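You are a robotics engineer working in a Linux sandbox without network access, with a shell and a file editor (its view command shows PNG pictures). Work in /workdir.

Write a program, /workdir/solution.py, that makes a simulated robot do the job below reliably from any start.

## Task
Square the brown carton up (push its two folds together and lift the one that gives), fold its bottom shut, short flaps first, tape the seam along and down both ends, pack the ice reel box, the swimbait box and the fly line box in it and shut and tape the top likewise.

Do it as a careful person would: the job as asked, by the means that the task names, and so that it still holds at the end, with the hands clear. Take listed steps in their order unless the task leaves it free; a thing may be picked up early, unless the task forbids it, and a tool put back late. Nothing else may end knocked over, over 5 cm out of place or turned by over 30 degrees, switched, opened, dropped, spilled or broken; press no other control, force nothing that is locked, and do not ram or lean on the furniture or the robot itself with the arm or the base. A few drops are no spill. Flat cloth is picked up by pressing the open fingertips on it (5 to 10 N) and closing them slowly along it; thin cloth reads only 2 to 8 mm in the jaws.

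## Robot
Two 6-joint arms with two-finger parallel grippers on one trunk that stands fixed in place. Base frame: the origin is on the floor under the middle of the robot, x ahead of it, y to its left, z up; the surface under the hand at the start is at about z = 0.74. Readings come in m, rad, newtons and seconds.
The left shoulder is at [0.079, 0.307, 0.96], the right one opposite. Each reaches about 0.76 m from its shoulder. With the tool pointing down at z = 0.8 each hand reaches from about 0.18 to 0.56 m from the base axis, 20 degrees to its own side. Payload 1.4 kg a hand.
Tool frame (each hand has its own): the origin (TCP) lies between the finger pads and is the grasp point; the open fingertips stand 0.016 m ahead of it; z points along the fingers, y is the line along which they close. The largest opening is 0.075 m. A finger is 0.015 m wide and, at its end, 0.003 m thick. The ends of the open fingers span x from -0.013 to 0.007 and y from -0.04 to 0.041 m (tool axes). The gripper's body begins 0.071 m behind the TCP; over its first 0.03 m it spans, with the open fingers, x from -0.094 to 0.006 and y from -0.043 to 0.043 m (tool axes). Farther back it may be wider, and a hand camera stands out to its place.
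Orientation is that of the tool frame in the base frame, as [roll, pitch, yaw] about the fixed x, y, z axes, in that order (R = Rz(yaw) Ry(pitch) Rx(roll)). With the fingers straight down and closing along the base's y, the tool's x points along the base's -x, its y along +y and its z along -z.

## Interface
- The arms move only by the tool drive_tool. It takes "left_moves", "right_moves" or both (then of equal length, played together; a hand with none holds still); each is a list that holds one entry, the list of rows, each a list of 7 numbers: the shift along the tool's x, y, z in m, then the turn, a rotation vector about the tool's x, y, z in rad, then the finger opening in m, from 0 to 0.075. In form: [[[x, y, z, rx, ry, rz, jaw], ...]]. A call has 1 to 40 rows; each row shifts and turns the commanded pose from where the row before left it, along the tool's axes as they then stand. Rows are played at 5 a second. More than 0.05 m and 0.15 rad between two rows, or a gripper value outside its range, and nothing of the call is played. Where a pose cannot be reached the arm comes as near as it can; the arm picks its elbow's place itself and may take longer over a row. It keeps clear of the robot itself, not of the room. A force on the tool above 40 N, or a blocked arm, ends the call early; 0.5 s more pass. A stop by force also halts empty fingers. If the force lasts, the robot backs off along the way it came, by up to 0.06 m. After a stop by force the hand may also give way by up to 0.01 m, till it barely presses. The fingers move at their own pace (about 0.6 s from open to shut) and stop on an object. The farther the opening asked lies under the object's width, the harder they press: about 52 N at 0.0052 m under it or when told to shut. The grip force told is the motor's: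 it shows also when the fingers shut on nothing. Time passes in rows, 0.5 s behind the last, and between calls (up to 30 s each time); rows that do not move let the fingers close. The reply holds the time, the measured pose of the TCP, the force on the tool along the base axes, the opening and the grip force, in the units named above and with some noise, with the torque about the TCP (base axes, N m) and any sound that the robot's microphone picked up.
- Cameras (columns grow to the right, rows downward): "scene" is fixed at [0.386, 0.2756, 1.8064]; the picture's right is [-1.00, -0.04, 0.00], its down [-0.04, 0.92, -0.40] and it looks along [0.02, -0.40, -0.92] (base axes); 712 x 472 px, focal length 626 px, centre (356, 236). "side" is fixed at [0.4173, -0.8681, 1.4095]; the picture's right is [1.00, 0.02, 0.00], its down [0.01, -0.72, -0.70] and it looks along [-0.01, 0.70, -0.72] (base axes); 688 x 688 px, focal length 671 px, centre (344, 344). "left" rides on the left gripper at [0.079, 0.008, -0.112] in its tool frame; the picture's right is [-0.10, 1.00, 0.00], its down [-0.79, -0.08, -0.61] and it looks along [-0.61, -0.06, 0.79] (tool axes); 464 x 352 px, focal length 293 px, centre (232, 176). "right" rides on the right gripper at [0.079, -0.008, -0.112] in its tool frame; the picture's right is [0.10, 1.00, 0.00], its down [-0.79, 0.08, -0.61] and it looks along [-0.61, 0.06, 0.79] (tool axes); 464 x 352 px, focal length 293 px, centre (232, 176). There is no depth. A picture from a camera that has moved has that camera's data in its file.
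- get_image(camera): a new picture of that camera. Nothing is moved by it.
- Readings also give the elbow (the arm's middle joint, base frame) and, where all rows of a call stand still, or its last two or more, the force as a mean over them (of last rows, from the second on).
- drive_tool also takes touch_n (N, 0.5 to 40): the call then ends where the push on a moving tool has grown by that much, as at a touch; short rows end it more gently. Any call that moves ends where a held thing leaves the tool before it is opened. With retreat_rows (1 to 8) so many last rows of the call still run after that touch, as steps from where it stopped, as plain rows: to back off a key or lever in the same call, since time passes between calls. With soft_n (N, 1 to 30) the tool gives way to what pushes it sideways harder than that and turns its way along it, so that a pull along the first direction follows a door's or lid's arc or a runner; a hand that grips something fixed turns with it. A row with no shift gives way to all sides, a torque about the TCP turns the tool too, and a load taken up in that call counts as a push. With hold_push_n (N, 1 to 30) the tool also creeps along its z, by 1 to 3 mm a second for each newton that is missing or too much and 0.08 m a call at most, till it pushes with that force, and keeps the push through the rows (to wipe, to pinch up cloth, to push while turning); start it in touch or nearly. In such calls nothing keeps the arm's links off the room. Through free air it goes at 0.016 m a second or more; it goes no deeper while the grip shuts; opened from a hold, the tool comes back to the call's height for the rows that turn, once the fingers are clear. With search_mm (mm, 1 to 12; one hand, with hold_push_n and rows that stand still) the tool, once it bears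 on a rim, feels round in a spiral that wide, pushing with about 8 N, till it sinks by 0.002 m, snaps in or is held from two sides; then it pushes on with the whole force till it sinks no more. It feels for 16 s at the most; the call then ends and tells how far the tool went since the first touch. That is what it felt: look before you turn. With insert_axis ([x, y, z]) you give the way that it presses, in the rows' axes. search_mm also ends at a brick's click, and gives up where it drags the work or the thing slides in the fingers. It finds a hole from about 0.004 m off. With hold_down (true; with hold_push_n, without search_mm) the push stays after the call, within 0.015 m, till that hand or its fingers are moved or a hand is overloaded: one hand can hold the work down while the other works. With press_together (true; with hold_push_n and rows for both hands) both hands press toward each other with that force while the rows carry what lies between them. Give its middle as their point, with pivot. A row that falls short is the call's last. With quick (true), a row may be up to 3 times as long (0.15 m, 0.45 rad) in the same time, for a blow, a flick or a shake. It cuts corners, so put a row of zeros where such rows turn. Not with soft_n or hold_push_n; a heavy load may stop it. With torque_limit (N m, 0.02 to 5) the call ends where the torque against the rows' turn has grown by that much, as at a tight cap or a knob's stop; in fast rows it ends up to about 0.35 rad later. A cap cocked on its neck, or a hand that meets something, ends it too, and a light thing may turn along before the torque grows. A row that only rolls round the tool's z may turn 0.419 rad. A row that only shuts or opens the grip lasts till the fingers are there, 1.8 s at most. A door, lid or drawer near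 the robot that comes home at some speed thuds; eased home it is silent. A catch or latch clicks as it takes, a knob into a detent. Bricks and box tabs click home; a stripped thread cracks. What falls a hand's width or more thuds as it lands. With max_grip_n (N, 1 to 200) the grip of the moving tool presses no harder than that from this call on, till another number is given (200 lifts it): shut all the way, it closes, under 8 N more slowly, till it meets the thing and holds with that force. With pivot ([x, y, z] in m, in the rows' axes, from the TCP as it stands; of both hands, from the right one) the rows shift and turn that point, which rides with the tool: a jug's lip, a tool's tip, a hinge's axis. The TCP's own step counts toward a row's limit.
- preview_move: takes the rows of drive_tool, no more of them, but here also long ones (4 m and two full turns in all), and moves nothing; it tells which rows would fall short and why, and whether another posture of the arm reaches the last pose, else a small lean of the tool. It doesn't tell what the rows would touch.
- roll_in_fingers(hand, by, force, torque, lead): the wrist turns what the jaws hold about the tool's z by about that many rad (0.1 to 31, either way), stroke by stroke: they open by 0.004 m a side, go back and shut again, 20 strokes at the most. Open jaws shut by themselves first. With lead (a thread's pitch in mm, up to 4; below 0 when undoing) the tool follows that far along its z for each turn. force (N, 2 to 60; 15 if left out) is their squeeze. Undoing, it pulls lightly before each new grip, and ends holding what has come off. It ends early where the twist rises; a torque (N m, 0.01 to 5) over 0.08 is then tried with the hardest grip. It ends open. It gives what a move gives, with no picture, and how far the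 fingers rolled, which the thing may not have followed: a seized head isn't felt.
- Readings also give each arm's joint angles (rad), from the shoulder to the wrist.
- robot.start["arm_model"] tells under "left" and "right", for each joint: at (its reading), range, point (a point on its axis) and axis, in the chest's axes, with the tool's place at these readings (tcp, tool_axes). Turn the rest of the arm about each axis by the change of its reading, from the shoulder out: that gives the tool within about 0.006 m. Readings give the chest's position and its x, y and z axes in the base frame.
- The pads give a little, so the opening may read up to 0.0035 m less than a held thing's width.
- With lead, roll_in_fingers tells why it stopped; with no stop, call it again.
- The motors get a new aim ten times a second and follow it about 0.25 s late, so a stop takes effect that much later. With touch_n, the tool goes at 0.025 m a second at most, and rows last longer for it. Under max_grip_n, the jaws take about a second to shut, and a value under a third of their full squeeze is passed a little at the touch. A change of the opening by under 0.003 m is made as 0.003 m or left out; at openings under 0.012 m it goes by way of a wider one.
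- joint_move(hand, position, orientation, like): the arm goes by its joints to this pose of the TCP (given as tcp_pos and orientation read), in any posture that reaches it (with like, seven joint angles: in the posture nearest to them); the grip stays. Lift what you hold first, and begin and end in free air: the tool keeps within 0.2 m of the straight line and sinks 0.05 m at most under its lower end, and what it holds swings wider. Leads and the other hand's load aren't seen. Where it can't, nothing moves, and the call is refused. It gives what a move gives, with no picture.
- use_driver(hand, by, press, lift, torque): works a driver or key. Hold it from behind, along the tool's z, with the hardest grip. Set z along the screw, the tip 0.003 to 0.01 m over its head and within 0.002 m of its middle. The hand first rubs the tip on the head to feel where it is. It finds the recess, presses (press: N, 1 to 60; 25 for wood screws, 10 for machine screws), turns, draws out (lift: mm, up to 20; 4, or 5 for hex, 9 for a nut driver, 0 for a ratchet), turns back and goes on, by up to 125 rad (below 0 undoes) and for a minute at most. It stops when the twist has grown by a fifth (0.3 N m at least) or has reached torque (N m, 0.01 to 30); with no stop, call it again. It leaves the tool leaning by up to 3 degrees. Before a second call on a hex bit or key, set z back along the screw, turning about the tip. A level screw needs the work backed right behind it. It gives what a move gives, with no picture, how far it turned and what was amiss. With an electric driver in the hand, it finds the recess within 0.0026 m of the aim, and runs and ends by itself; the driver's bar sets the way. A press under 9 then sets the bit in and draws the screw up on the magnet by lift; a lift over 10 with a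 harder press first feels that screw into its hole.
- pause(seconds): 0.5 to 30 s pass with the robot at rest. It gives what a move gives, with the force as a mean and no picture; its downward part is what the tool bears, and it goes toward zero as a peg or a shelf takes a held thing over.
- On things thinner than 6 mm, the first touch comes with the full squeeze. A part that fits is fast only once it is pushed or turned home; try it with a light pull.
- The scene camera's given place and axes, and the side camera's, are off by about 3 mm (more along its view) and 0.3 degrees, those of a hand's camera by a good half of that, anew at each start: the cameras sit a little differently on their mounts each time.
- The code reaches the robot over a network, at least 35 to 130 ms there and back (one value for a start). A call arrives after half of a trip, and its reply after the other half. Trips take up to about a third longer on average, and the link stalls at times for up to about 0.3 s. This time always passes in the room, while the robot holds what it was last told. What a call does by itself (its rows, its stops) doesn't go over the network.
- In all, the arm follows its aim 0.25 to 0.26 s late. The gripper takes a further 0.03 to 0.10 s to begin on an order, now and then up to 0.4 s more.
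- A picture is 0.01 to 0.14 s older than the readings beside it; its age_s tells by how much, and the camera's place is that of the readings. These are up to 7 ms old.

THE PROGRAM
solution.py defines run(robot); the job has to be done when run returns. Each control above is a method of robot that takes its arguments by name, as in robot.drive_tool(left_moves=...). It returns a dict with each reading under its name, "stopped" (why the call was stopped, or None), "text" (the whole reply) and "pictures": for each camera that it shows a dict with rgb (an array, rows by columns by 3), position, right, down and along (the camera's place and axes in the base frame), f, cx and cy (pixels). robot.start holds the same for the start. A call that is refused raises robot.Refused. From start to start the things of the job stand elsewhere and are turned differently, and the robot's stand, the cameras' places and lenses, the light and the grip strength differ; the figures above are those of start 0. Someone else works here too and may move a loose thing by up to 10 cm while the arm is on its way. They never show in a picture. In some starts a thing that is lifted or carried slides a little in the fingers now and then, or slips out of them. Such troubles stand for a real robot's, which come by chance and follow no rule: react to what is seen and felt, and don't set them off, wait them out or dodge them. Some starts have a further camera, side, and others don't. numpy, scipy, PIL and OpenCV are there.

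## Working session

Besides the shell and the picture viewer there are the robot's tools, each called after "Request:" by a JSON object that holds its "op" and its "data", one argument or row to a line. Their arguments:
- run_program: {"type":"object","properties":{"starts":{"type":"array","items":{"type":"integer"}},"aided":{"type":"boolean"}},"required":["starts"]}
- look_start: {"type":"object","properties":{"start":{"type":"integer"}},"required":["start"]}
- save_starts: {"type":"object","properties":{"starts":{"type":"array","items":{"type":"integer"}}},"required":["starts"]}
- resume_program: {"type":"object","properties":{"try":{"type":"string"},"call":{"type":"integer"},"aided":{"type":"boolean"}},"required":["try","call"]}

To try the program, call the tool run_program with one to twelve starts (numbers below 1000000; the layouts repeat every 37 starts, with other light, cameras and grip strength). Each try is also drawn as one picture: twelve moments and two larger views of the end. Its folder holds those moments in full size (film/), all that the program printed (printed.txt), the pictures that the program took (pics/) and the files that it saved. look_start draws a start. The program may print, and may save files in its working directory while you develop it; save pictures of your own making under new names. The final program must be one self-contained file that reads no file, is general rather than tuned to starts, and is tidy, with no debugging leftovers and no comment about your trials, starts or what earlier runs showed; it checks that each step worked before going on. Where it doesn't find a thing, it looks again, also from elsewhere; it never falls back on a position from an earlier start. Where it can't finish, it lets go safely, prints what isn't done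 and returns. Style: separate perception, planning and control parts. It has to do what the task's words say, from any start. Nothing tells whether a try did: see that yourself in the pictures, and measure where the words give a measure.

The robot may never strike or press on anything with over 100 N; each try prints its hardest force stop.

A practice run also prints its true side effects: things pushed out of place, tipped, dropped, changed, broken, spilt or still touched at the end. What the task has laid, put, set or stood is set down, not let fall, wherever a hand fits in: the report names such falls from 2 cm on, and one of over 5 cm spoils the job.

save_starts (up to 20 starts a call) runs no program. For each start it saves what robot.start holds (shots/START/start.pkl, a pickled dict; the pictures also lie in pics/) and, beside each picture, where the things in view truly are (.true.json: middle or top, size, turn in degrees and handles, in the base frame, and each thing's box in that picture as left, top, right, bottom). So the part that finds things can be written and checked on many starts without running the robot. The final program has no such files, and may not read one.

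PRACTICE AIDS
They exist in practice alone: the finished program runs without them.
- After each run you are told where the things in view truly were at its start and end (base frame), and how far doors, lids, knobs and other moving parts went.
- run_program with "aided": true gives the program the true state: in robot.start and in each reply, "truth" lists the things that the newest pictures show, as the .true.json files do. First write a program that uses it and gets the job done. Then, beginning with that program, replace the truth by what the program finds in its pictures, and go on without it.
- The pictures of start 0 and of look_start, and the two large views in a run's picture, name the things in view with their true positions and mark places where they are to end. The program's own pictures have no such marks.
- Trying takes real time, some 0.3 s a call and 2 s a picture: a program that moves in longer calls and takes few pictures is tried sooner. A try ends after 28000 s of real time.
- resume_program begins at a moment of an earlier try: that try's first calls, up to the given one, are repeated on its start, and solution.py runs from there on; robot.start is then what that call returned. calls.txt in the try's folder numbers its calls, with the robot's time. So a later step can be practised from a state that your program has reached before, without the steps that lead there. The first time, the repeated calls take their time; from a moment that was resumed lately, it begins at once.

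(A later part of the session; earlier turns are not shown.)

```bash
cd /workdir && cat src/32_finding.py; cat dev/mk.sh; cat dev/ed.py
```

```text
# ----------------------------------------------------------------------------------------------
# Perception: calibration, and finding the things
# ----------------------------------------------------------------------------------------------

JOINT_DOUBT = vec(0.5, 1.0, 1.0, 2.0, 2.0, 3.0) * DEG
BASE_DOUBT, BASE_LEAN = vec(0.003, 0.003, 0.002, 0.3 * DEG, 0.45 * DEG, 0.1 * DEG), -0.7 * DEG * Y
MOUNT_DOUBT = vec(*[0.0018] * 3, *[0.2 * DEG] * 3)
FIXED_DOUBT = vec(0.003, 0.003, 0.006, *[0.3 * DEG] * 3)
PLACE_DOUBT = vec(0.03, 0.03, 0.3)
GRIP_DOUBT = vec(0.008, 0.001, 0.008, 0.5 * DEG, 8 * DEG, 0.5 * DEG)
NARROWING = (0.024, 0.012, 0.006, 0.003, 0.003)


def read_pose(reading, hand):
    return pose(reading[hand + "_tcp_pos"], Rotation.from_euler("xyz", reading[hand + "_orientation"]).as_matrix())


def nudged(frame, values):
    """A pose slid along the table and turned about its own place."""
    return shifted(turned(frame, values[2] * Z, frame[:3, 3]), (values[0], values[1], 0))


class Calibration:
    """What lies between the told poses of hands and cameras and the true ones.

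    Each joint reads a little off. The readings are made good for the fingertips in front of the shoulder,
    which acts as a shift of the arm's base.
    """

    def __init__(self, start):
        self.cameras = list(start["pictures"])
        self.mounts = {hand: inverse(read_pose(start, hand)) @ camera_frame(start["pictures"][hand]) for hand in HANDS}
        self.doubt = np.concatenate([JOINT_DOUBT, BASE_DOUBT] * 2
                                    + [MOUNT_DOUBT if camera in HANDS else FIXED_DOUBT for camera in self.cameras])
        self.take(np.zeros(len(self.doubt)))

    def take(self, values):
        self.values, self.offsets, self.bases = values, {}, {}
        for hand, (offsets, base) in zip(HANDS, values[:24].reshape(2, 2, 6)):
            home = pose(ARM_BASE[hand] + (0.31, 0, -0.1), rot(np.pi * Y))
            shift = base[:3] + (bent(hand, home, 0) - bent(hand, home, offsets))[:3, 3]
            self.offsets[hand], self.bases[hand] = offsets, shifted(turned(pose(), BASE_LEAN + base[3:], home[:3, 3]), shift)
            ARM_ERRORS[hand] = self.bases[hand], offsets + sag(hand, home)

    def bent(self, hand, tool, sense):
        return bent(hand, tool, sense * (self.offsets[hand] + sag(hand, tool))) @ inverse(bent(hand, tool, 0)) @ tool

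    def true(self, hand, read):
        return self.bases[hand] @ self.bent(hand, read, 1)

    def read(self, hand, true):
        return self.bent(hand, inverse(self.bases[hand]) @ true, -1)

    def camera(self, camera, given):
        if camera in HANDS:
            given = self.true(camera, given @ inverse(self.mounts[camera])) @ self.mounts[camera]
        error = self.values[24:].reshape(-1, 6)[self.cameras.index(camera)]
        return given @ pose(error[:3], rot(error[3:]))

    def fit(self, views, carton, hiding):
        """Fit all errors, and the carton's place, to its outline in many views."""
        start, count = carton.frame, len(self.values)
        spread = np.concatenate([self.doubt, PLACE_DOUBT / 3, np.full(2 * len(views), 0.001)])
        values = np.zeros(len(spread))

        def misses(trial):
            self.take(trial[:count])
            carton.frame = nudged(start, trial[count:count + 3])
            for view in views:
                view.frame = self.camera(view.camera, view.given)
            blocks = carton.blocks()
            return np.concatenate([line.misses(blocks) for line in lines])

        for within in (0.036, 0.03) + NARROWING:
            lines = [Outline(view, carton.blocks(), hiding).search("card", within) for view in views]
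            drifts = block_diag(*[line.normals for line in lines])
            values = adjust(misses, 0.15 * np.concatenate([line.weights for line in lines]), values, spread, within / 3, drifts)
            left_over = misses(values)
        return Fit(carton, *agreement(lines, left_over))


class Fit:
    """A thing as fitted to some views: how many points of its outline they show, and what share lie on edges."""

    def __init__(self, thing, hits, shown):
        self.thing, self.hits, self.shown, self.share = thing, hits, shown, hits / max(shown, 1)
        self.merit = hits * self.share


def best_fit(fits):
    return max(fits, key=lambda fit: fit.merit)


def at(thing, frame):
    twin = copy.copy(thing)
    twin.frame = frame
    return twin


def variants(thing, holder=None):
    """The thing as a function of the values that pictures can correct, and how far each may be off."""
    if holder is not None:
        seat = inverse(holder) @ thing.frame
        return lambda values: at(thing, holder @ pose(values[:3], rot(values[3:6])) @ seat), GRIP_DOUBT
    if not isinstance(thing, Carton) or thing.is_flat():
        return lambda values: at(thing, nudged(thing.frame, values)), PLACE_DOUBT

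    unbent, braced = np.abs(thing.upper) < 12 * DEG, max(*thing.upper[:2], *thing.lower[:2]) > 80 * DEG
    lean, upper = thing.lean * (not braced), thing.upper * ~unbent

    def shape(values):
        carton = thing.changed(lean=lean + values[3], upper=upper + values[4:])
        return at(carton, carton.resting(nudged(thing.frame, values)))

    loose = np.select([unbent, np.abs(upper - SHUT) < 12 * DEG], [2, 1], 8) if thing.stands() else np.ones(4)
    return shape, np.concatenate([PLACE_DOUBT, np.append(2 if braced else 5 if thing.stands() else 20, loose) * DEG])


def refined(views, thing, hiding, narrowing=NARROWING, holder=None):
    """Fit a thing to the views from nearby: on the table, or in the fingers of a tool at the holder's pose.

    No camera is known exactly, so each view may drift a little across its line of sight.
    """
    shape, own_spread = variants(thing, holder)
    count, spread = len(own_spread), np.append(own_spread, np.repeat([view.doubt for view in views], 2))
    values = np.zeros(len(spread))
    (colour, _), = thing.parts.items()

    def seen(trial):
        variant = shape(trial[:count])
        return moved(variant.frame, variant.parts[colour])

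    def misses(trial):
        blocks = seen(trial)
        return np.concatenate([line.misses(blocks) for line in lines])

    for within in narrowing:
        blocks, screens = seen(values), moved(shape(values[:count]).frame, thing.screens)
        lines = [Outline(view, blocks, hiding + screens).search(colour, within, drift)
                 for view, drift in zip(views, values[count:].reshape(-1, 2))]
        drifts = block_diag(*[line.normals for line in lines])
        values = adjust(misses, 0.15 * np.concatenate([line.weights for line in lines]), values, spread, within / 3, drifts)
    return Fit(shape(values[:count]), *agreement(lines, misses(values) + drifts @ values[count:]))


def board_edges(boards, ends=(1,)):
    """Points along the sides and the far or near end of boards, the direction that leaves the board there, and its normal."""
    across, along = np.linspace(-0.92, 0.92, 12), np.linspace(-0.3, 0.9, 5)
    edges = [(end * X, across[:, None] * Y) for end in ends] + [(side * Y, along[:, None] * X) for side in (-1, 1)]
    points, outward = np.vstack([out + run for out, run in edges]), np.vstack([out + 0 * run for out, run in edges])
    return (np.array([apply(board.frame, points * board.half) for board in boards]),
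            np.array([outward @ board.frame[:3, :3].T for board in boards]),
            np.array([[board.frame[:3, 2]] for board in boards]))


def edge_evidence(view, points, outward, normals, hiding):
    """How plainly card ends at each of these points: from a little below zero to one; zero out of sight or edge-on."""
    contrast = 0
    for offset in (0.003, 0.006):
        inside, outside = (view.project(points + sense * offset * outward) for sense in (-1, 1))
        shade = np.log(sample(view.light, inside) / sample(view.light, outside))
        card = sample(view.like("card"), inside)
        contrast += card * np.minimum(2.5 * np.abs(shade) + 1 - sample(view.like("card"), outside), 1) - 0.3 * (1 - card)
    facing = dot(unit(view.frame[:3, 3] - points), normals)
    on_face = points - 0.004 * outward + 0.6 * BOARD * np.sign(facing)[..., None] * normals
    seen = view.clear_to(on_face, hiding) * view.clear_to(points + 0.006 * outward, ())
    return (contrast / 2 - 0.15) * seen * np.minimum(4 * np.abs(facing), 1)


def seen_through(view, boards, hiding):
    """For each board, at how many spots of its outer half the view plainly shows something else than card."""
    spots = np.column_stack(grid((0.1, 0.45, 0.8), np.linspace(-0.85, 0.85, 6), [0]))
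    points = np.array([apply(board.frame, spots * board.half) for board in boards])
    other = (view.light > 0.3) * (1 - ndimage.maximum_filter(view.like("card"), 7))
    return np.sum(sample(other, view.project(points)) * view.clear_to(points, hiding), axis=1)


def with_flap_read(views, carton, index, hiding, trust=2.0):
    """The carton with an upper flap at the angle at which it explains most edges that nothing else explains.

    Trust is the evidence that it takes to move the flap far from its supposed angle. A long flap that has been
    pressed shut springs only halfway back.
    """
    first, last = (-10, 120) if index in SHORTS else (40 if carton.upper[index] > 80 * DEG else -10, 90)
    angles = np.arange(first, last + 1, 2) * DEG
    flaps = moved(carton.seat(index), [flap(SIDES[index], angle) for angle in angles])
    others = carton.without_flap(index)
    own, opposite = board_edges(flaps), board_edges([carton.blocks()[3 * (index ^ 1) + 1]], (1, -1))
    score = -trust * np.minimum(np.abs(angles - carton.upper[index]), 1)
    for view in views:
        weight = 1 if view.camera in HANDS else 0.5
        score += weight * (edge_evidence(view, *own, hiding + others).sum(axis=1) - seen_through(view, flaps, hiding + others) / 2)
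        taken, spots = np.maximum(edge_evidence(view, *opposite, hiding + others), 0), opposite[0] - 0.006 * opposite[1]
        score -= [weight * np.sum(taken * board.hides(view.frame[:3, 3], spots)) for board in flaps]
    return carton.folded([index], angles[np.argmax(ndimage.gaussian_filter1d(score, 1))])


def tape_contrasts(views, carton):
    """For spots along the seam and down both ends, how much the middle differs from the card on both sides of it."""
    tracks = [(np.linspace(-0.09, 0.09, 10)[:, None] * X + LID * Z, Z)]
    tracks += [(end * OUTSIDE[0] / 2 + vec(0.04, 0.03, 0.02)[:, None] * Z, end) for end in (X, -X)]
    across, contrasts = vec(-0.05, -0.044, -0.009, -0.005, 0.005, 0.009, 0.044, 0.05)[:, None] * Y, []
    for spots, face in tracks:
        points, seen = apply(carton.frame, spots[:, None] + across), []
        for view in views:
            looks = np.dstack([sample(view.chroma, view.project(points)), 0.5 * np.log(sample(view.light, view.project(points)))])
            clear = view.clear_to(points, ()) & (unit(view.frame[:3, 3] - points) @ carton.frame[:3, :3] @ face > 0.25)
            sides = [np.where(clear[:, side].all(axis=1) & clear[:, 2:6].all(axis=1),
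                              np.linalg.norm(np.median(looks[:, 2:6], axis=1) - looks[:, side].mean(axis=1), axis=1), np.nan)
                     for side in (slice(0, 2), slice(6, 8))]
            seen.append(np.fmin(*sides))
        contrasts.append(np.fmax.reduce(seen))
    return np.concatenate(contrasts)


def likeliest(views, thing, frames, inset, pitch, count=1):
    """Those of many poses at which the thing's edges lie best within its colour."""
    (colour, blocks), = thing.parts.items()
    points = np.vstack([block.rim(inset, pitch) for block in blocks])
    points = points[np.unique(np.rint(points / (0.7 * pitch)), axis=0, return_index=True)[1]]
    for screen in thing.screens:
        points = points[~screen.hides(frames[0, 2, :3], points)]
    votes = [(view, view.free * np.minimum(2.5 * cv2.blur(view.like(colour), (3, 3)) - 1, 1)) for view in views]
    scores = np.concatenate([sum(view.lookup(vote, view.project(apply(part, points))).sum(axis=-1) for view, vote in votes)
                             for part in np.array_split(frames, len(frames) // 2000 + 1)])
    chosen = []
    for _ in range(count):
        chosen.append(frames[scores.argmax()])
        distance, angle = gap(frames, chosen[-1])
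        scores[(distance < 0.04) & (angle < 25 * DEG)] = -np.inf
    return chosen


def scattered(frame, spots, turns):
    """A pose moved to each spot on the table and turned by each angle."""
    spot, turn = grid(np.arange(len(spots)), turns)
    return upright(np.column_stack([spots[spot], np.full(len(spot), frame[2, 3])]), turn) @ pose(axes=frame[:3, :3])


def spots_in(xs, ys, pitch):
    return np.column_stack(grid(np.arange(*xs, pitch), np.arange(*ys, pitch)))


def spots_with(views, colour, height, count):
    """The spots above the table at which the views agree best on this colour."""
    spots = spots_in((0.1, 0.9), (-0.85, 0.6), 0.008)
    points = np.column_stack([spots, np.full(len(spots), height)])
    votes = sum(view.lookup(view.free * (cv2.blur(view.like(colour), (5, 5)) - 0.2), view.project(points))
                for view in views)
    best = np.argsort(-votes)[:count]
    return spots[best[votes[best] > 0.2]]


def guesses(views, thing, attitudes):
    """A few likely poses of a thing anywhere on the table, resting in one of these attitudes."""
    (colour, blocks), = thing.parts.items()
    found = []
    for axes in attitudes:
        frame = thing.resting(pose(axes=axes))
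        if colour == "card":
            frames = scattered(frame, spots_in((0.2, 0.66), (-0.5, 0.3), 0.015), np.arange(-90, 90, 6) * DEG)
            found += likeliest(views, thing, frames, 0.008, 0.06, count=3)
        elif colour == "paper":
            frames = scattered(frame, spots_in((0.45, 0.9), (-0.45, 0.2), 0.012), np.arange(-28, 29, 4) * DEG)
            found += likeliest(views, thing, frames, 0.007, 0.03, count=3)
        elif len(spots := spots_with(views, colour, TABLE + 0.03, 150)):
            frames = scattered(frame, spots, np.arange(0, 360, 10) * DEG)
            frames = shifted(frames, (frames[:, :3, 3] - apply(frames, blocks[0].frame[:3, 3])) * (1, 1, 0))
            found += likeliest(views, thing, frames, 0.004, 0.012, count=3)
    return [at(thing, frame) for frame in found]


def roll_evidence(views, gun):
    """How much of the place of the gun's roll, as far as its plate leaves that in sight, has the colours of tape and hub."""
    ring = ROLL + 0.045 * swung(X, Y, np.arange(12) * np.pi / 6)
    points, plate = apply(gun.frame, np.vstack([ring - 0.018 * Z, ring + 0.018 * Z])), moved(gun.frame, gun.screens[:1], 0.004)
    seen = np.array([view.clear_to(points, plate) for view in views])
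    matches = [sample(np.maximum(view.like("tape"), view.like("red")), view.project(points)) for view in views]
    return np.sum(seen * matches) / (seen.sum() + 6)


def find(views, thing, attitudes, hiding):
    """The best fit of a thing anywhere on the table."""
    fits = [refined(views, guess, hiding, NARROWING[thing.name in ITEMS:]) for guess in guesses(views, thing, attitudes)]
    for fit in fits if thing.name == GUN else ():
        fit.merit *= roll_evidence(views, fit.thing) ** 2
    return best_fit(fits or [Fit(thing, 0, 0)])


def resting_attitudes(thing):
    """The ways in which a thing may lie on the table."""
    if thing.name in ITEMS:
        return [np.eye(3), rot(SHUT * X), rot(SHUT * Y)]
    if thing.name == GUN:
        return [np.eye(3), GUN_ON_HUB, *GUN_ON_EDGE]
    if thing.is_flat():
        return [thing.frame[:3, :3]]
    return [np.eye(3), rot(SHUT * X), rot(np.pi * X)]


def nearest_twin(thing, frame):
    """Of a thing's poses that look alike, the one that is turned least from this frame."""
    if thing.name == GUN or gap(thing.frame, frame)[1] < SHUT:
        return thing
    twin = at(thing, nudged(thing.frame, (0, 0, np.pi)))
    if thing.name == CARTON and not thing.is_flat():
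        twin = thing.half_turned()
    return min(thing, twin, key=lambda other: gap(other.frame, frame)[1])


def right_way_round(views, carton):
    """The flat carton or its half turn, whichever has the slots of its upper layer on dark lines."""
    def darkness(twin):
        along, end, across = grid(np.linspace(0.065, 0.115, 8), [-1, 1], np.linspace(-0.012, 0.012, 17))
        points = apply(twin.place(), np.column_stack([0.04 + across, end * along, np.full(len(end), 0.01)]))
        total = 0
        for view in views:
            light = sample(view.light, view.project(points)).reshape(-1, 17)
            seen = view.clear_to(points, ()).reshape(-1, 17).all(axis=1)
            total += np.sum(seen * (np.median(light, axis=1) - light.min(axis=1) - 0.2))
        return total

    return max(carton, at(carton, nudged(carton.frame, (0, 0, np.pi))), key=darkness)


def find_table(views):
    """The outline of the part of the table that the views show."""
    xs, ys = np.arange(0.0, 1.0, 0.01), np.arange(-1.0, 0.8, 0.01)
    points = np.column_stack(grid(xs, ys, [TABLE]))
    votes = sum(view.lookup(view.free * (view.like("table") - 0.3), view.project(points)) for view in views)
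    patches, count = ndimage.label(ndimage.binary_opening(votes.reshape(len(xs), -1) > 0.2, iterations=2))
    sizes = np.bincount(patches.ravel(), minlength=2)[1:]
    table = np.isin(patches, 1 + np.flatnonzero(sizes > 0.15 * sizes.max())).ravel()
    return ConvexHull(points[table, :2]).equations if count else None


#!/bin/bash
# mk.sh [KEY=value ...] : development build.  RESUME=runs/x/state_k.pkl STOP=n NO_SIDE=1 KEEP=1 EXTRA=file
cd /workdir; RESUME=; STOP=99; NO_SIDE=0; KEEP=0; EXTRA=; SPLIT=; for a in "$@"; do eval "$a"; done
{ cat src/*.py; echo "RESUME='/workdir/$RESUME';STOP_BEFORE=$STOP;NO_SIDE=$NO_SIDE;KEEP_VIEWS=$KEEP;SPLIT='$SPLIT'"; cat dev/wrap.py $EXTRA; } > solution.py; python3 -c "import ast;ast.parse(open('solution.py').read())"
import os;os.chdir('/workdir')
import glob
def F(f): return glob.glob('src/'+f+'*')[0] if f[0].isdigit() else f
def sub(f,old,new):
    f=F(f);s=open(f).read();assert s.count(old)==1,(f,old,s.count(old));open(f,'w').write(s.replace(old,new))
def cut(f,a,b,new):
    f=F(f);s=open(f).read();assert s.count(a)==1,(f,a,s.count(a));i=s.index(a);j=s.index(b,i+1) if b else len(s);open(f,'w').write(s[:i]+new+s[j:])
```

```bash
cd /workdir && grep -n "ITEMS = " -A6 src/22_shapes.py; grep -n "^def around" -A8 src/*.py; grep -n "^def intrusion" -A10 src/*.py; grep -n "^def needed_room" -A16 src/*.py; grep -n "^def is_handy" -A10 src/*.py; grep -h "as was asked" runs/098*/log.txt | head -30 | cut -c1-220; ls runs | tail -14
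```

```text
14:ITEMS = {"ice reel box": ("blue", (0.085, 0.056, 0.04)),
15-         "fly line box": ("yellow", (0.09, 0.052, 0.035)),
16-         "swimbait box": ("green", (0.125, 0.045, 0.03))}
17-HANDLE, ROLL, ROLLER = vec(-0.091, -0.017, 0), vec(0.036, 0.0085, 0), vec(0.1415, -0.0505, 0)
18-ROLLER_RADIUS, GUN_WEIGHT, GUN_WEIGHT_POINT = 0.012, 4.0, vec(0.02, 0, 0)
19-GUN_ON_HUB = rot(-4 * DEG * Y) @ rot(np.pi * X)
20-GUN_ON_EDGE = [rot(roll * X) @ rot(pitch * DEG * Z) for roll, pitch in ((-SHUT, -21), (-SHUT, 48), (SHUT, 7))]
src/49_plan_places.py:13:def around(place, shift, turn):
src/49_plan_places.py-14-    """Places near one, the nearest first."""
src/49_plan_places.py-15-    steps = np.linspace(-1, 1, 9)
src/49_plan_places.py-16-    x, y, yaw = grid(shift * steps, shift * steps, turn * steps[::2])
src/49_plan_places.py-17-    order = np.argsort(np.hypot(x, y) + 0.15 * np.abs(yaw), kind="stable")
src/49_plan_places.py-18-    return shifted(place @ upright(vec(0, 0, 0), yaw), np.column_stack([x, y, 0 * x]))[order]
src/49_plan_places.py-19-
src/49_plan_places.py-20-
src/49_plan_places.py-21-def free_places(scene, carton, places, attitude=np.eye(3), room=0.025, overhang=0.015):
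--
src/49_plan_places.py:36:def around_right(place, shift, turn, rate):
src/49_plan_places.py-37-    """Places near one; the nearer to the robot they are, the more they are turned for the right arm's sake."""
src/49_plan_places.py-38-    places = around(place, shift, turn)
src/49_plan_places.py-39-    return places @ upright(vec(0, 0, 0), -rate * np.maximum(place[0, 3] - places[:, 0, 3], 0))
src/49_plan_places.py-40-
src/49_plan_places.py-41-
src/49_plan_places.py-42-def taping_places(scene):
src/49_plan_places.py-43-    return free_places(scene.without(*ITEMS), Carton(0), around_right(TAPING_PLACE, 0.06, 10 * DEG, 4))
src/49_plan_places.py-44-
src/49_plan_places.py:60:def intrusion(box, blocks):
src/49_plan_places.py-61-    return -min(block.distance(apply(box.frame, box.solids[0].rim(0, 0.02))).min() for block in blocks)
src/49_plan_places.py-62-
src/49_plan_places.py-63-
src/49_plan_places.py-64-def is_handy(scene, name):
src/49_plan_places.py-65-    """Whether the left hand can well take a box once the open carton stands at its packing place, or a little nearer."""
src/49_plan_places.py-66-    place = packing_places(scene.without(*ITEMS))[0]
src/49_plan_places.py-67-    nearer = 0.02 * unit((scene.things[name].frame - place)[:3, 3] * (1, 1, 0))
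src/49_plan_places.py-68-    later = scene.having(Carton(0, lower=[SHUT] * 4, frame=shifted(place, nearer)))
src/49_plan_places.py-69-    return np.any(picks(later, name, "left")[1] > 3 * LEAST)
src/49_plan_places.py-70-
src/49_plan_places.py:51:def needed_room(scene, squaring_place):
src/49_plan_places.py-52-    """The blocks of air that the carton and the hands will take up."""
src/49_plan_places.py-53-    blocks = [WORK_AREA, Block(packing_places(scene.without(*ITEMS))[0], (0.26, 0.19, 0.3))]
src/49_plan_places.py-54-    if scene.carton.is_flat():
src/49_plan_places.py-55-        sweep = between(scene.carton.place() @ FLAT_MIDDLE, squaring_place @ FLAT_MIDDLE, np.linspace(0, 1, 6))
src/49_plan_places.py-56-        blocks += [Block(frame, np.add(FLAT_SIZE, 0.04)) for frame in sweep]
src/49_plan_places.py-57-    return blocks
src/49_plan_places.py-58-
src/49_plan_places.py-59-
src/49_plan_places.py-60-def intrusion(box, blocks):
src/49_plan_places.py-61-    return -min(block.distance(apply(box.frame, box.solids[0].rim(0, 0.02))).min() for block in blocks)
src/49_plan_places.py-62-
src/49_plan_places.py-63-
src/49_plan_places.py-64-def is_handy(scene, name):
src/49_plan_places.py-65-    """Whether the left hand can well take a box once the open carton stands at its packing place, or a little nearer."""
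src/49_plan_places.py-66-    place = packing_places(scene.without(*ITEMS))[0]
src/49_plan_places.py-67-    nearer = 0.02 * unit((scene.things[name].frame - place)[:3, 3] * (1, 1, 0))
src/49_plan_places.py:64:def is_handy(scene, name):
src/49_plan_places.py-65-    """Whether the left hand can well take a box once the open carton stands at its packing place, or a little nearer."""
src/49_plan_places.py-66-    place = packing_places(scene.without(*ITEMS))[0]
src/49_plan_places.py-67-    nearer = 0.02 * unit((scene.things[name].frame - place)[:3, 3] * (1, 1, 0))
src/49_plan_places.py-68-    later = scene.having(Carton(0, lower=[SHUT] * 4, frame=shifted(place, nearer)))
src/49_plan_places.py-69-    return np.any(picks(later, name, "left")[1] > 3 * LEAST)
src/49_plan_places.py-70-
src/49_plan_places.py-71-
src/49_plan_places.py-72-def best_place(scene, places, planner):
src/49_plan_places.py-73-    """Of the carton's present pose and some places spread widely, the one that suits a piece of work best."""
src/49_plan_places.py-74-    frames = [scene.carton.frame, *scene.carton.resting(places[::len(places) // 20 + 1])]
[452 883s]    ! ["stopped in row 10 (left hand): the force on the tool changed by as much as was asked; the commanded pose now lies on the row's line, as far along as the tool got"]
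096_start53
097_start53
098_start37
098_start38
098_start39
098_start40
098_start41
098_start42
098_start43
098_start44
098_start49
098_start50
098_start57
098_start90
```

```bash
cd /workdir && cat dev/wrap.py
```

```text
# ======================= development wrapper (not part of the program) =======================
import pickle, sys, types, glob, time, traceback, os, builtins
np.set_printoptions(precision=3, suppress=True, linewidth=220)
class Dev:
    truth = {}; fresh = (); calls = 0; clock = 0; log = None; job = None; nview = 0
def dlog(*a):
    print(f'[{Dev.calls} {Dev.clock:.0f}s]', *a, file=Dev.log, flush=True)
class Spy:
    def __init__(s, robot):
        s.robot = robot; s.start = robot.start; s.Refused = robot.Refused; s.note(robot.start)
        if NO_SIDE and 'side' in s.start.get('pictures', {}):
            s.start = dict(s.start); s.start['pictures'] = {k: v for k, v in s.start['pictures'].items() if k != 'side'}
    def note(s, r):
        Dev.clock = r.get('clock', Dev.clock)
        for t in r.get('truth') or []:
            n = t['name'].replace('red ', ''); o = Dev.truth.get(n)
            if o and (n in ITEMS or n == GUN) and n not in [v[0] for v in (Dev.job.rig.held.values() if Dev.job else ())] and (np.linalg.norm(np.subtract(t['centre'], o['centre'])) > .004 or abs(t['yaw'] - o['yaw']) > 3):
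                dlog('   MOVED', n, o['centre'], o['yaw'], '->', t['centre'], t['yaw'], t['tilt'])
        for t in r.get('truth') or []: Dev.truth[t['name'].replace('brown carton ', '').replace('red ', '')] = t
        Dev.fresh = [t['name'].replace('brown carton ', '').replace('red ', '') for t in r.get('truth') or []]
    def __getattr__(s, name):
        def call(**kw):
            r = getattr(s.robot, name)(**kw); Dev.calls += 1; s.note(r)
            if name != 'get_image':
                ex = [l for l in r['text'].split('\n') if l and not l.startswith(('left_', 'right_', 'clock', 'chest', 'left joints', 'right joints', 'stops so far'))]
                if ex: dlog('   !', ex)
            return r
        return call
def state():
    T = Dev.truth
    if 'brown carton' not in T: return ''
    g = lambda n: (f"{T[n]['now']:.0f}" + ('' if n in Dev.fresh else '?')) if n in T else '-'
    c = T['brown carton']
    return f"w{g('right wall')} b " + ' '.join(g(n + ' bottom flap') for n in ('left', 'right', 'front', 'back')) + ' t ' + ' '.join(g(n + ' top flap') for n in ('left', 'right', 'front', 'back')) + f" @{c['centre'][0]:.3f},{c['centre'][1]:.3f},{c['centre'][2]:.3f} y{c['yaw']:.0f} t{c['tilt']:.0f}"
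def xyy(f): return f"({f[0,3]:.3f},{f[1,3]:.3f},{f[2,3]:.3f},{heading(f[:3,0])/DEG:.0f})"
def error(thing):
    T = Dev.truth
    if thing.name not in T: return 'no truth'
    t = T[thing.name]; stale = '' if thing.name in Dev.fresh else '(stale)'
    if thing.name == CARTON:
        mine = [thing.blocks()[k].frame[:3, 3] for k in (6, 9)]
        e = min((m - t['centre'] for m in mine), key=np.linalg.norm)
        ax = np.array(T['front bottom flap']['axis']) if 'front bottom flap' in T else swung(X, Y, t['yaw'] * DEG)
        return f"err{(1000*e).round(1)} {wrap(heading(thing.frame[:3,0])-heading(ax),np.pi)/DEG:+.1f}d lean{thing.lean/DEG:.1f} up{(thing.upper/DEG).round()} {stale} {state()}"
    return f"err{(1000*(thing.frame[:3,3]-t['centre'])).round(1)} {wrap(heading(thing.frame[:3,0])-t['yaw']*DEG,2*np.pi if thing.name==GUN else np.pi)/DEG:+.1f}d tilt{t['tilt']} {stale}"
def caller(skip=('follow', 'play', 'f', 'travel', 'look', 'rest', 'make_way')):
    f = sys._getframe(2); names = []
    while f and f.f_code.co_name in skip: names.append(f.f_code.co_name); f = f.f_back
    return f'{f.f_code.co_name}:{f.f_lineno}' + ('>travel' if 'travel' in names else '')
def patch(cls, name, after):
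    old = getattr(cls, name)
    def f(s, *a, **k):
        r = old(s, *a, **k); after(s, r, *a, **k); return r
    setattr(cls, name, f)
def true_blocks():
    out = {}
    for n, t in Dev.truth.items():
        if 'pivot' in t:
            c, a = np.array(t['centre']), unit(np.array(t['axis'], float)); o = c - t['pivot']; o = unit(o - a * (o @ a))
            short = n.split()[0] in ('left', 'right')
            size = (FLAP, (0.143 if short else 0.213), BOARD) if 'flap' in n else ((0.15, 0.0934, BOARD) if short else (0.22, 0.101, BOARD))
            out[''.join(w[0] for w in n.split()) + ('' if n in Dev.fresh else '?')] = Block(pose(c, np.column_stack([o, a, cross(o, a)])), size)
        elif n in ITEMS and t['tilt'] < 10: out[n[:3]] = Block(upright(vec(*t['centre']), t['yaw'] * DEG), ITEMS[n][1])
        elif n == GUN and t['tilt'] < 10:
            for k, b in enumerate(moved(upright(vec(*t['centre']), t['yaw'] * DEG), tape_gun().solids)): out[f'gun{min(k,2)}' + "'" * (k - 2)] = b
    out['table'] = TABLE_BLOCK
    return out
def contacts(rig, h, near=.003):
    balls = rig.balls(h); o = ''
    for n, b in true_blocks().items():
        if h in rig.held and n[:3] in rig.held[h][0]: continue
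        d = b.distance(balls[:, :3]) - balls[:, 3]
        for g, sl in (('f', FINGERS), ('P', PALM), ('L', LINKS), ('H', slice(59, None))):
            if len(d[sl]) and d[sl].min() < near: k = d[sl].argmin(); o += f" {g}{k % 15 if g == 'f' else k}:{n}{1000*d[sl].min():+.0f}"
    return o
def after_follow(s, r, paths, *a, **k):
    o = caller()
    for h in paths:
        d = inverse(s.sent[h]) @ read_pose(s.reading, h)
        o += f" | {h[0]}{s.at(h)[:3,3]} e{(1000*(read_pose(s.reading,h)[:3,3]-s.sent[h][:3,3])).round()} {np.linalg.norm(rotvec_of(d))/DEG:.1f}d F{s.force(h).round()} g{1000*s.gap(h):.0f}{contacts(s, h)}"
        if h in s.held and s.held[h][0] in Dev.fresh:
            n, g = s.held[h]; f = s.at(h) @ inverse(g); o += f" held{(1000 * (np.array(Dev.truth[n]['centre']) - f[:3, 3]) @ s.at(h)[:3, :3]).round()}"
    dlog(o + (roller_note(s) if 'right' in paths else ''), '' if 'travel' in o else state())
patch(Rig, 'follow', after_follow)
_follow = Rig.follow
def f(s, paths, *a, **k):
    who = caller().split(':')[0]; n = len(next(iter(paths.values())))
    if who not in SPLIT.split(',') or n < 4 or 'travel' in caller(): return _follow(s, paths, *a, **k)
    for i in range(0, n, 2):
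        r = _follow(s, {h: p[i:i + 2] for h, p in paths.items()}, *a, **k)
        if KEEP_VIEWS:
            c = 'side' if 'side' in s.calibration.cameras else 'scene'
            cv2.imwrite(f'snap_{Dev.calls:04d}.png', np.asarray(s.robot.get_image(camera=c)['pictures'][c]['rgb'], np.uint8)[..., ::-1])
    return r
Rig.follow = f
patch(Rig, 'set_fingers', lambda s, r, h, *a, **k: dlog('fingers', h, f"{1000*s.gap(h):.1f}mm {s.reading[h+'_gripper_force']}N"))
patch(Rig, 'pause', lambda s, r, *a: dlog('pause', a, state()))
patch(Lookout, 'locate', lambda s, r, name, views, *a: dlog('LOC', name, xyy(r.frame), [v.camera[:2] for v in views], error(r)))
patch(Lookout, 'search', lambda s, r, thing, *a: dlog('FOUND', r.name, xyy(r.frame), error(r)))
patch(Lookout, 'inspect_flaps', lambda s, r, *a: dlog('FLAPS', xyy(s.scene.carton.frame), error(s.scene.carton)))
patch(Calibration, 'fit', lambda s, r, *a: dlog('CAL', r.hits, r.shown, [(s.offsets[h] / DEG).round(1) for h in HANDS], error(r.thing)))
_view_init = View.__init__
def view_init(s, camera, picture, calibration, arms):
    _view_init(s, camera, picture, calibration, arms)
    s.recipe = (int(np.asarray(picture['rgb'], np.int64).sum()), {k: v for k, v in picture.items() if k != 'rgb'}, [np.float32(a) for a in arms])
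View.__init__ = view_init
def keep(kind, *what):
    with open('fits.pkl', 'ab') as h: Dump(h).dump((Dev.calls, kind, dict(Dev.truth), *what))
_refined = refined
def after_load(s, g, hand, *a, **k):
    n = s.rig.held[hand][0]; t = Dev.truth.get(n); f = s.scene.things[n].frame; o = ''
    if t:
        o = f"err{(1000*(f[:3,3]-t['centre']) @ f[:3,:3]).round(1)}"
        if n == GUN: o += f" handle{(1000*(apply(f,HANDLE)-t['handles'][0]) @ f[:3,:3]).round(1)}"
    dlog('LOAD', n, g[:3, 3].round(4), g[:3, 2].round(3), o, '' if n in Dev.fresh else '(stale)')
patch(Lookout, 'inspect_load', after_load)
def refined(views, thing, *a):
    fit = _refined(views, thing, *a)
    if sys._getframe(1).f_code.co_name in ('glance', '<genexpr>', 'inspect_flaps', 'inspect_load') and sys._getframe(2).f_code.co_name != 'find':
        dlog('   fit', thing.name, fit.hits, fit.shown, f'{fit.share:.2f}'); keep('refined', views, thing, a, fit.thing)
    return fit
_find = find
def find(views, thing, *a):
    fit = _find(views, thing, *a); dlog('   find', thing.name, fit.hits, fit.shown, f'{fit.share:.2f}', len(views)); keep('find', views, thing, a, fit.thing); return fit
_wfr = with_flap_read
def with_flap_read(views, carton, index, hiding, trust=2.0):
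    r = _wfr(views, carton, index, hiding, trust)
    if abs(r.upper[index] - carton.upper[index]) > 12 * DEG: dlog('   flap', index, round(carton.upper[index] / DEG), '->', round(r.upper[index] / DEG)); keep('flap', views, carton, (hiding, index, trust), r)
    return r
class Dump(pickle.Pickler):
    def persistent_id(s, o):
        if isinstance(o, Spy): return 'robot'
        if isinstance(o, View): return ('view', o.camera, o.frame, *o.recipe)
        if isinstance(o, (type, types.FunctionType)) and globals().get(o.__name__) is o: return o.__name__
    def reducer_override(s, o):
        if globals().get(type(o).__name__) is type(o) and hasattr(o, '__dict__') and type(o).__module__ == Dev.__module__: return (object.__new__, (type(o),), o.__dict__)
        return NotImplemented
def dump(o, f):
    with open(f, 'wb') as h: Dump(h).dump(o)
    np.savetxt(f[:-3] + 'key', state_key(o[0].rig.reading))
def state_key(r): return vec(r['clock'] / 1000, *r['left_tcp_pos'], *r['right_tcp_pos'], *r['left_joint angles'], *r['right_joint angles'])
def undump(f, robot=None):
    class U(pickle.Unpickler):
        def persistent_load(s, p): return robot if p == 'robot' else globals()[p]
    return U(open(f, 'rb')).load()
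def run(robot):
    Dev.log = open('log.txt', 'w'); spy = Spy(robot); first = 0; t0 = time.time()
    if robot.start['clock'] > 0:
        f = os.environ.get('STATE') or RESUME
        if not f.endswith('pkl'):
            f = min(glob.glob('/workdir/runs/*/state_*.key'), key=lambda p: np.abs(np.loadtxt(p) - state_key(robot.start)).sum())[:-3] + 'pkl'
            print('state', f[14:], np.abs(np.loadtxt(f[:-3] + 'key') - state_key(robot.start)).sum().round(3))
        job, first, Dev.calls, Dev.truth = undump(f, spy); job.rig.reading = robot.start if 'left_tcp_pos' in robot.start else job.rig.reading
        Dev.fresh = (); job.rig.calibration.take(job.rig.calibration.values)
    else: job = Job(spy)
    Dev.job = job
    for k, (name, step) in enumerate(job.steps()):
        if k < first: continue
        if k >= STOP_BEFORE: break
        job.rig.pause(0.5); dump((job, k, Dev.calls, Dev.truth), f'state_{k}.pkl'); dlog('=====', k, name, f'real={time.time()-t0:.0f}')
        try: step()
        except Exception:
            tb = traceback.extract_tb(sys.exc_info()[2]); print('FAILED', k, name, repr(sys.exc_info()[1]), '<'.join(f'{f.name}:{f.lineno}' for f in tb[::-1][:6])); return
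    job.rig.pause(0.5); dump((job, k + (k < STOP_BEFORE), Dev.calls, Dev.truth), f'state_{k + (k < STOP_BEFORE)}.pkl')
    print(f'end call {Dev.calls} t={Dev.clock:.0f} real={time.time()-t0:.0f}', state())
_print = builtins.print
def print(*a, **k):
    _print(*a, **k)
    if 'file' not in k and Dev.log: _print('PRINT', *a, file=Dev.log, flush=True)
def revive(robot, f):
    """For experiments at any call: the job of an earlier state, with the hands where they are now."""
    Dev.log = open('log.txt', 'w'); spy = Spy(robot)
    job, _, _, truth = undump('/workdir/runs/' + f, spy); Dev.truth = {**truth, **Dev.truth}; Dev.job = job; rig = job.rig; rig.calibration.take(rig.calibration.values)
    rig.reading = robot.start if 'left_tcp_pos' in robot.start else spy.pause(seconds=.5)
    rig.sent = {h: read_pose(rig.reading, h) for h in HANDS}
    rig.openings = {h: 0 if rig.reading[h + '_gripper_force'] > 2 else min(rig.gap(h), OPEN) for h in HANDS}
    return job
_tape_contrasts = tape_contrasts if 'tape_contrasts' in globals() else None
def tape_contrasts(*a):
    r = _tape_contrasts(*a); dlog('TAPE', r.round(2)); return r
def roller_note(rig):
    if rig.held.get('right', [0])[0] != GUN or GUN not in Dev.truth or 'handles' not in Dev.truth[GUN]: return ''
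    F = inverse(rig.scene.carton.frame); g = F @ rig.at('right') @ inverse(rig.held['right'][1]); t = Dev.truth[GUN]
    c, h = (apply(F, vec(*p)) for p in (t['centre'], t['handles'][0]))
    a = np.arctan2((c - h)[2], (c - h)[0]) - np.arctan2(.017, .091); r = c + ROLLER[0] * swung(X, Z, a) + ROLLER[1] * swung(Z, -X, a)
    return f" roller{(1000*apply(g, ROLLER)).round()} true{(1000*r).round()}" if abs(r[1]) < .03 and abs(r[0]) < .2 else ''
```

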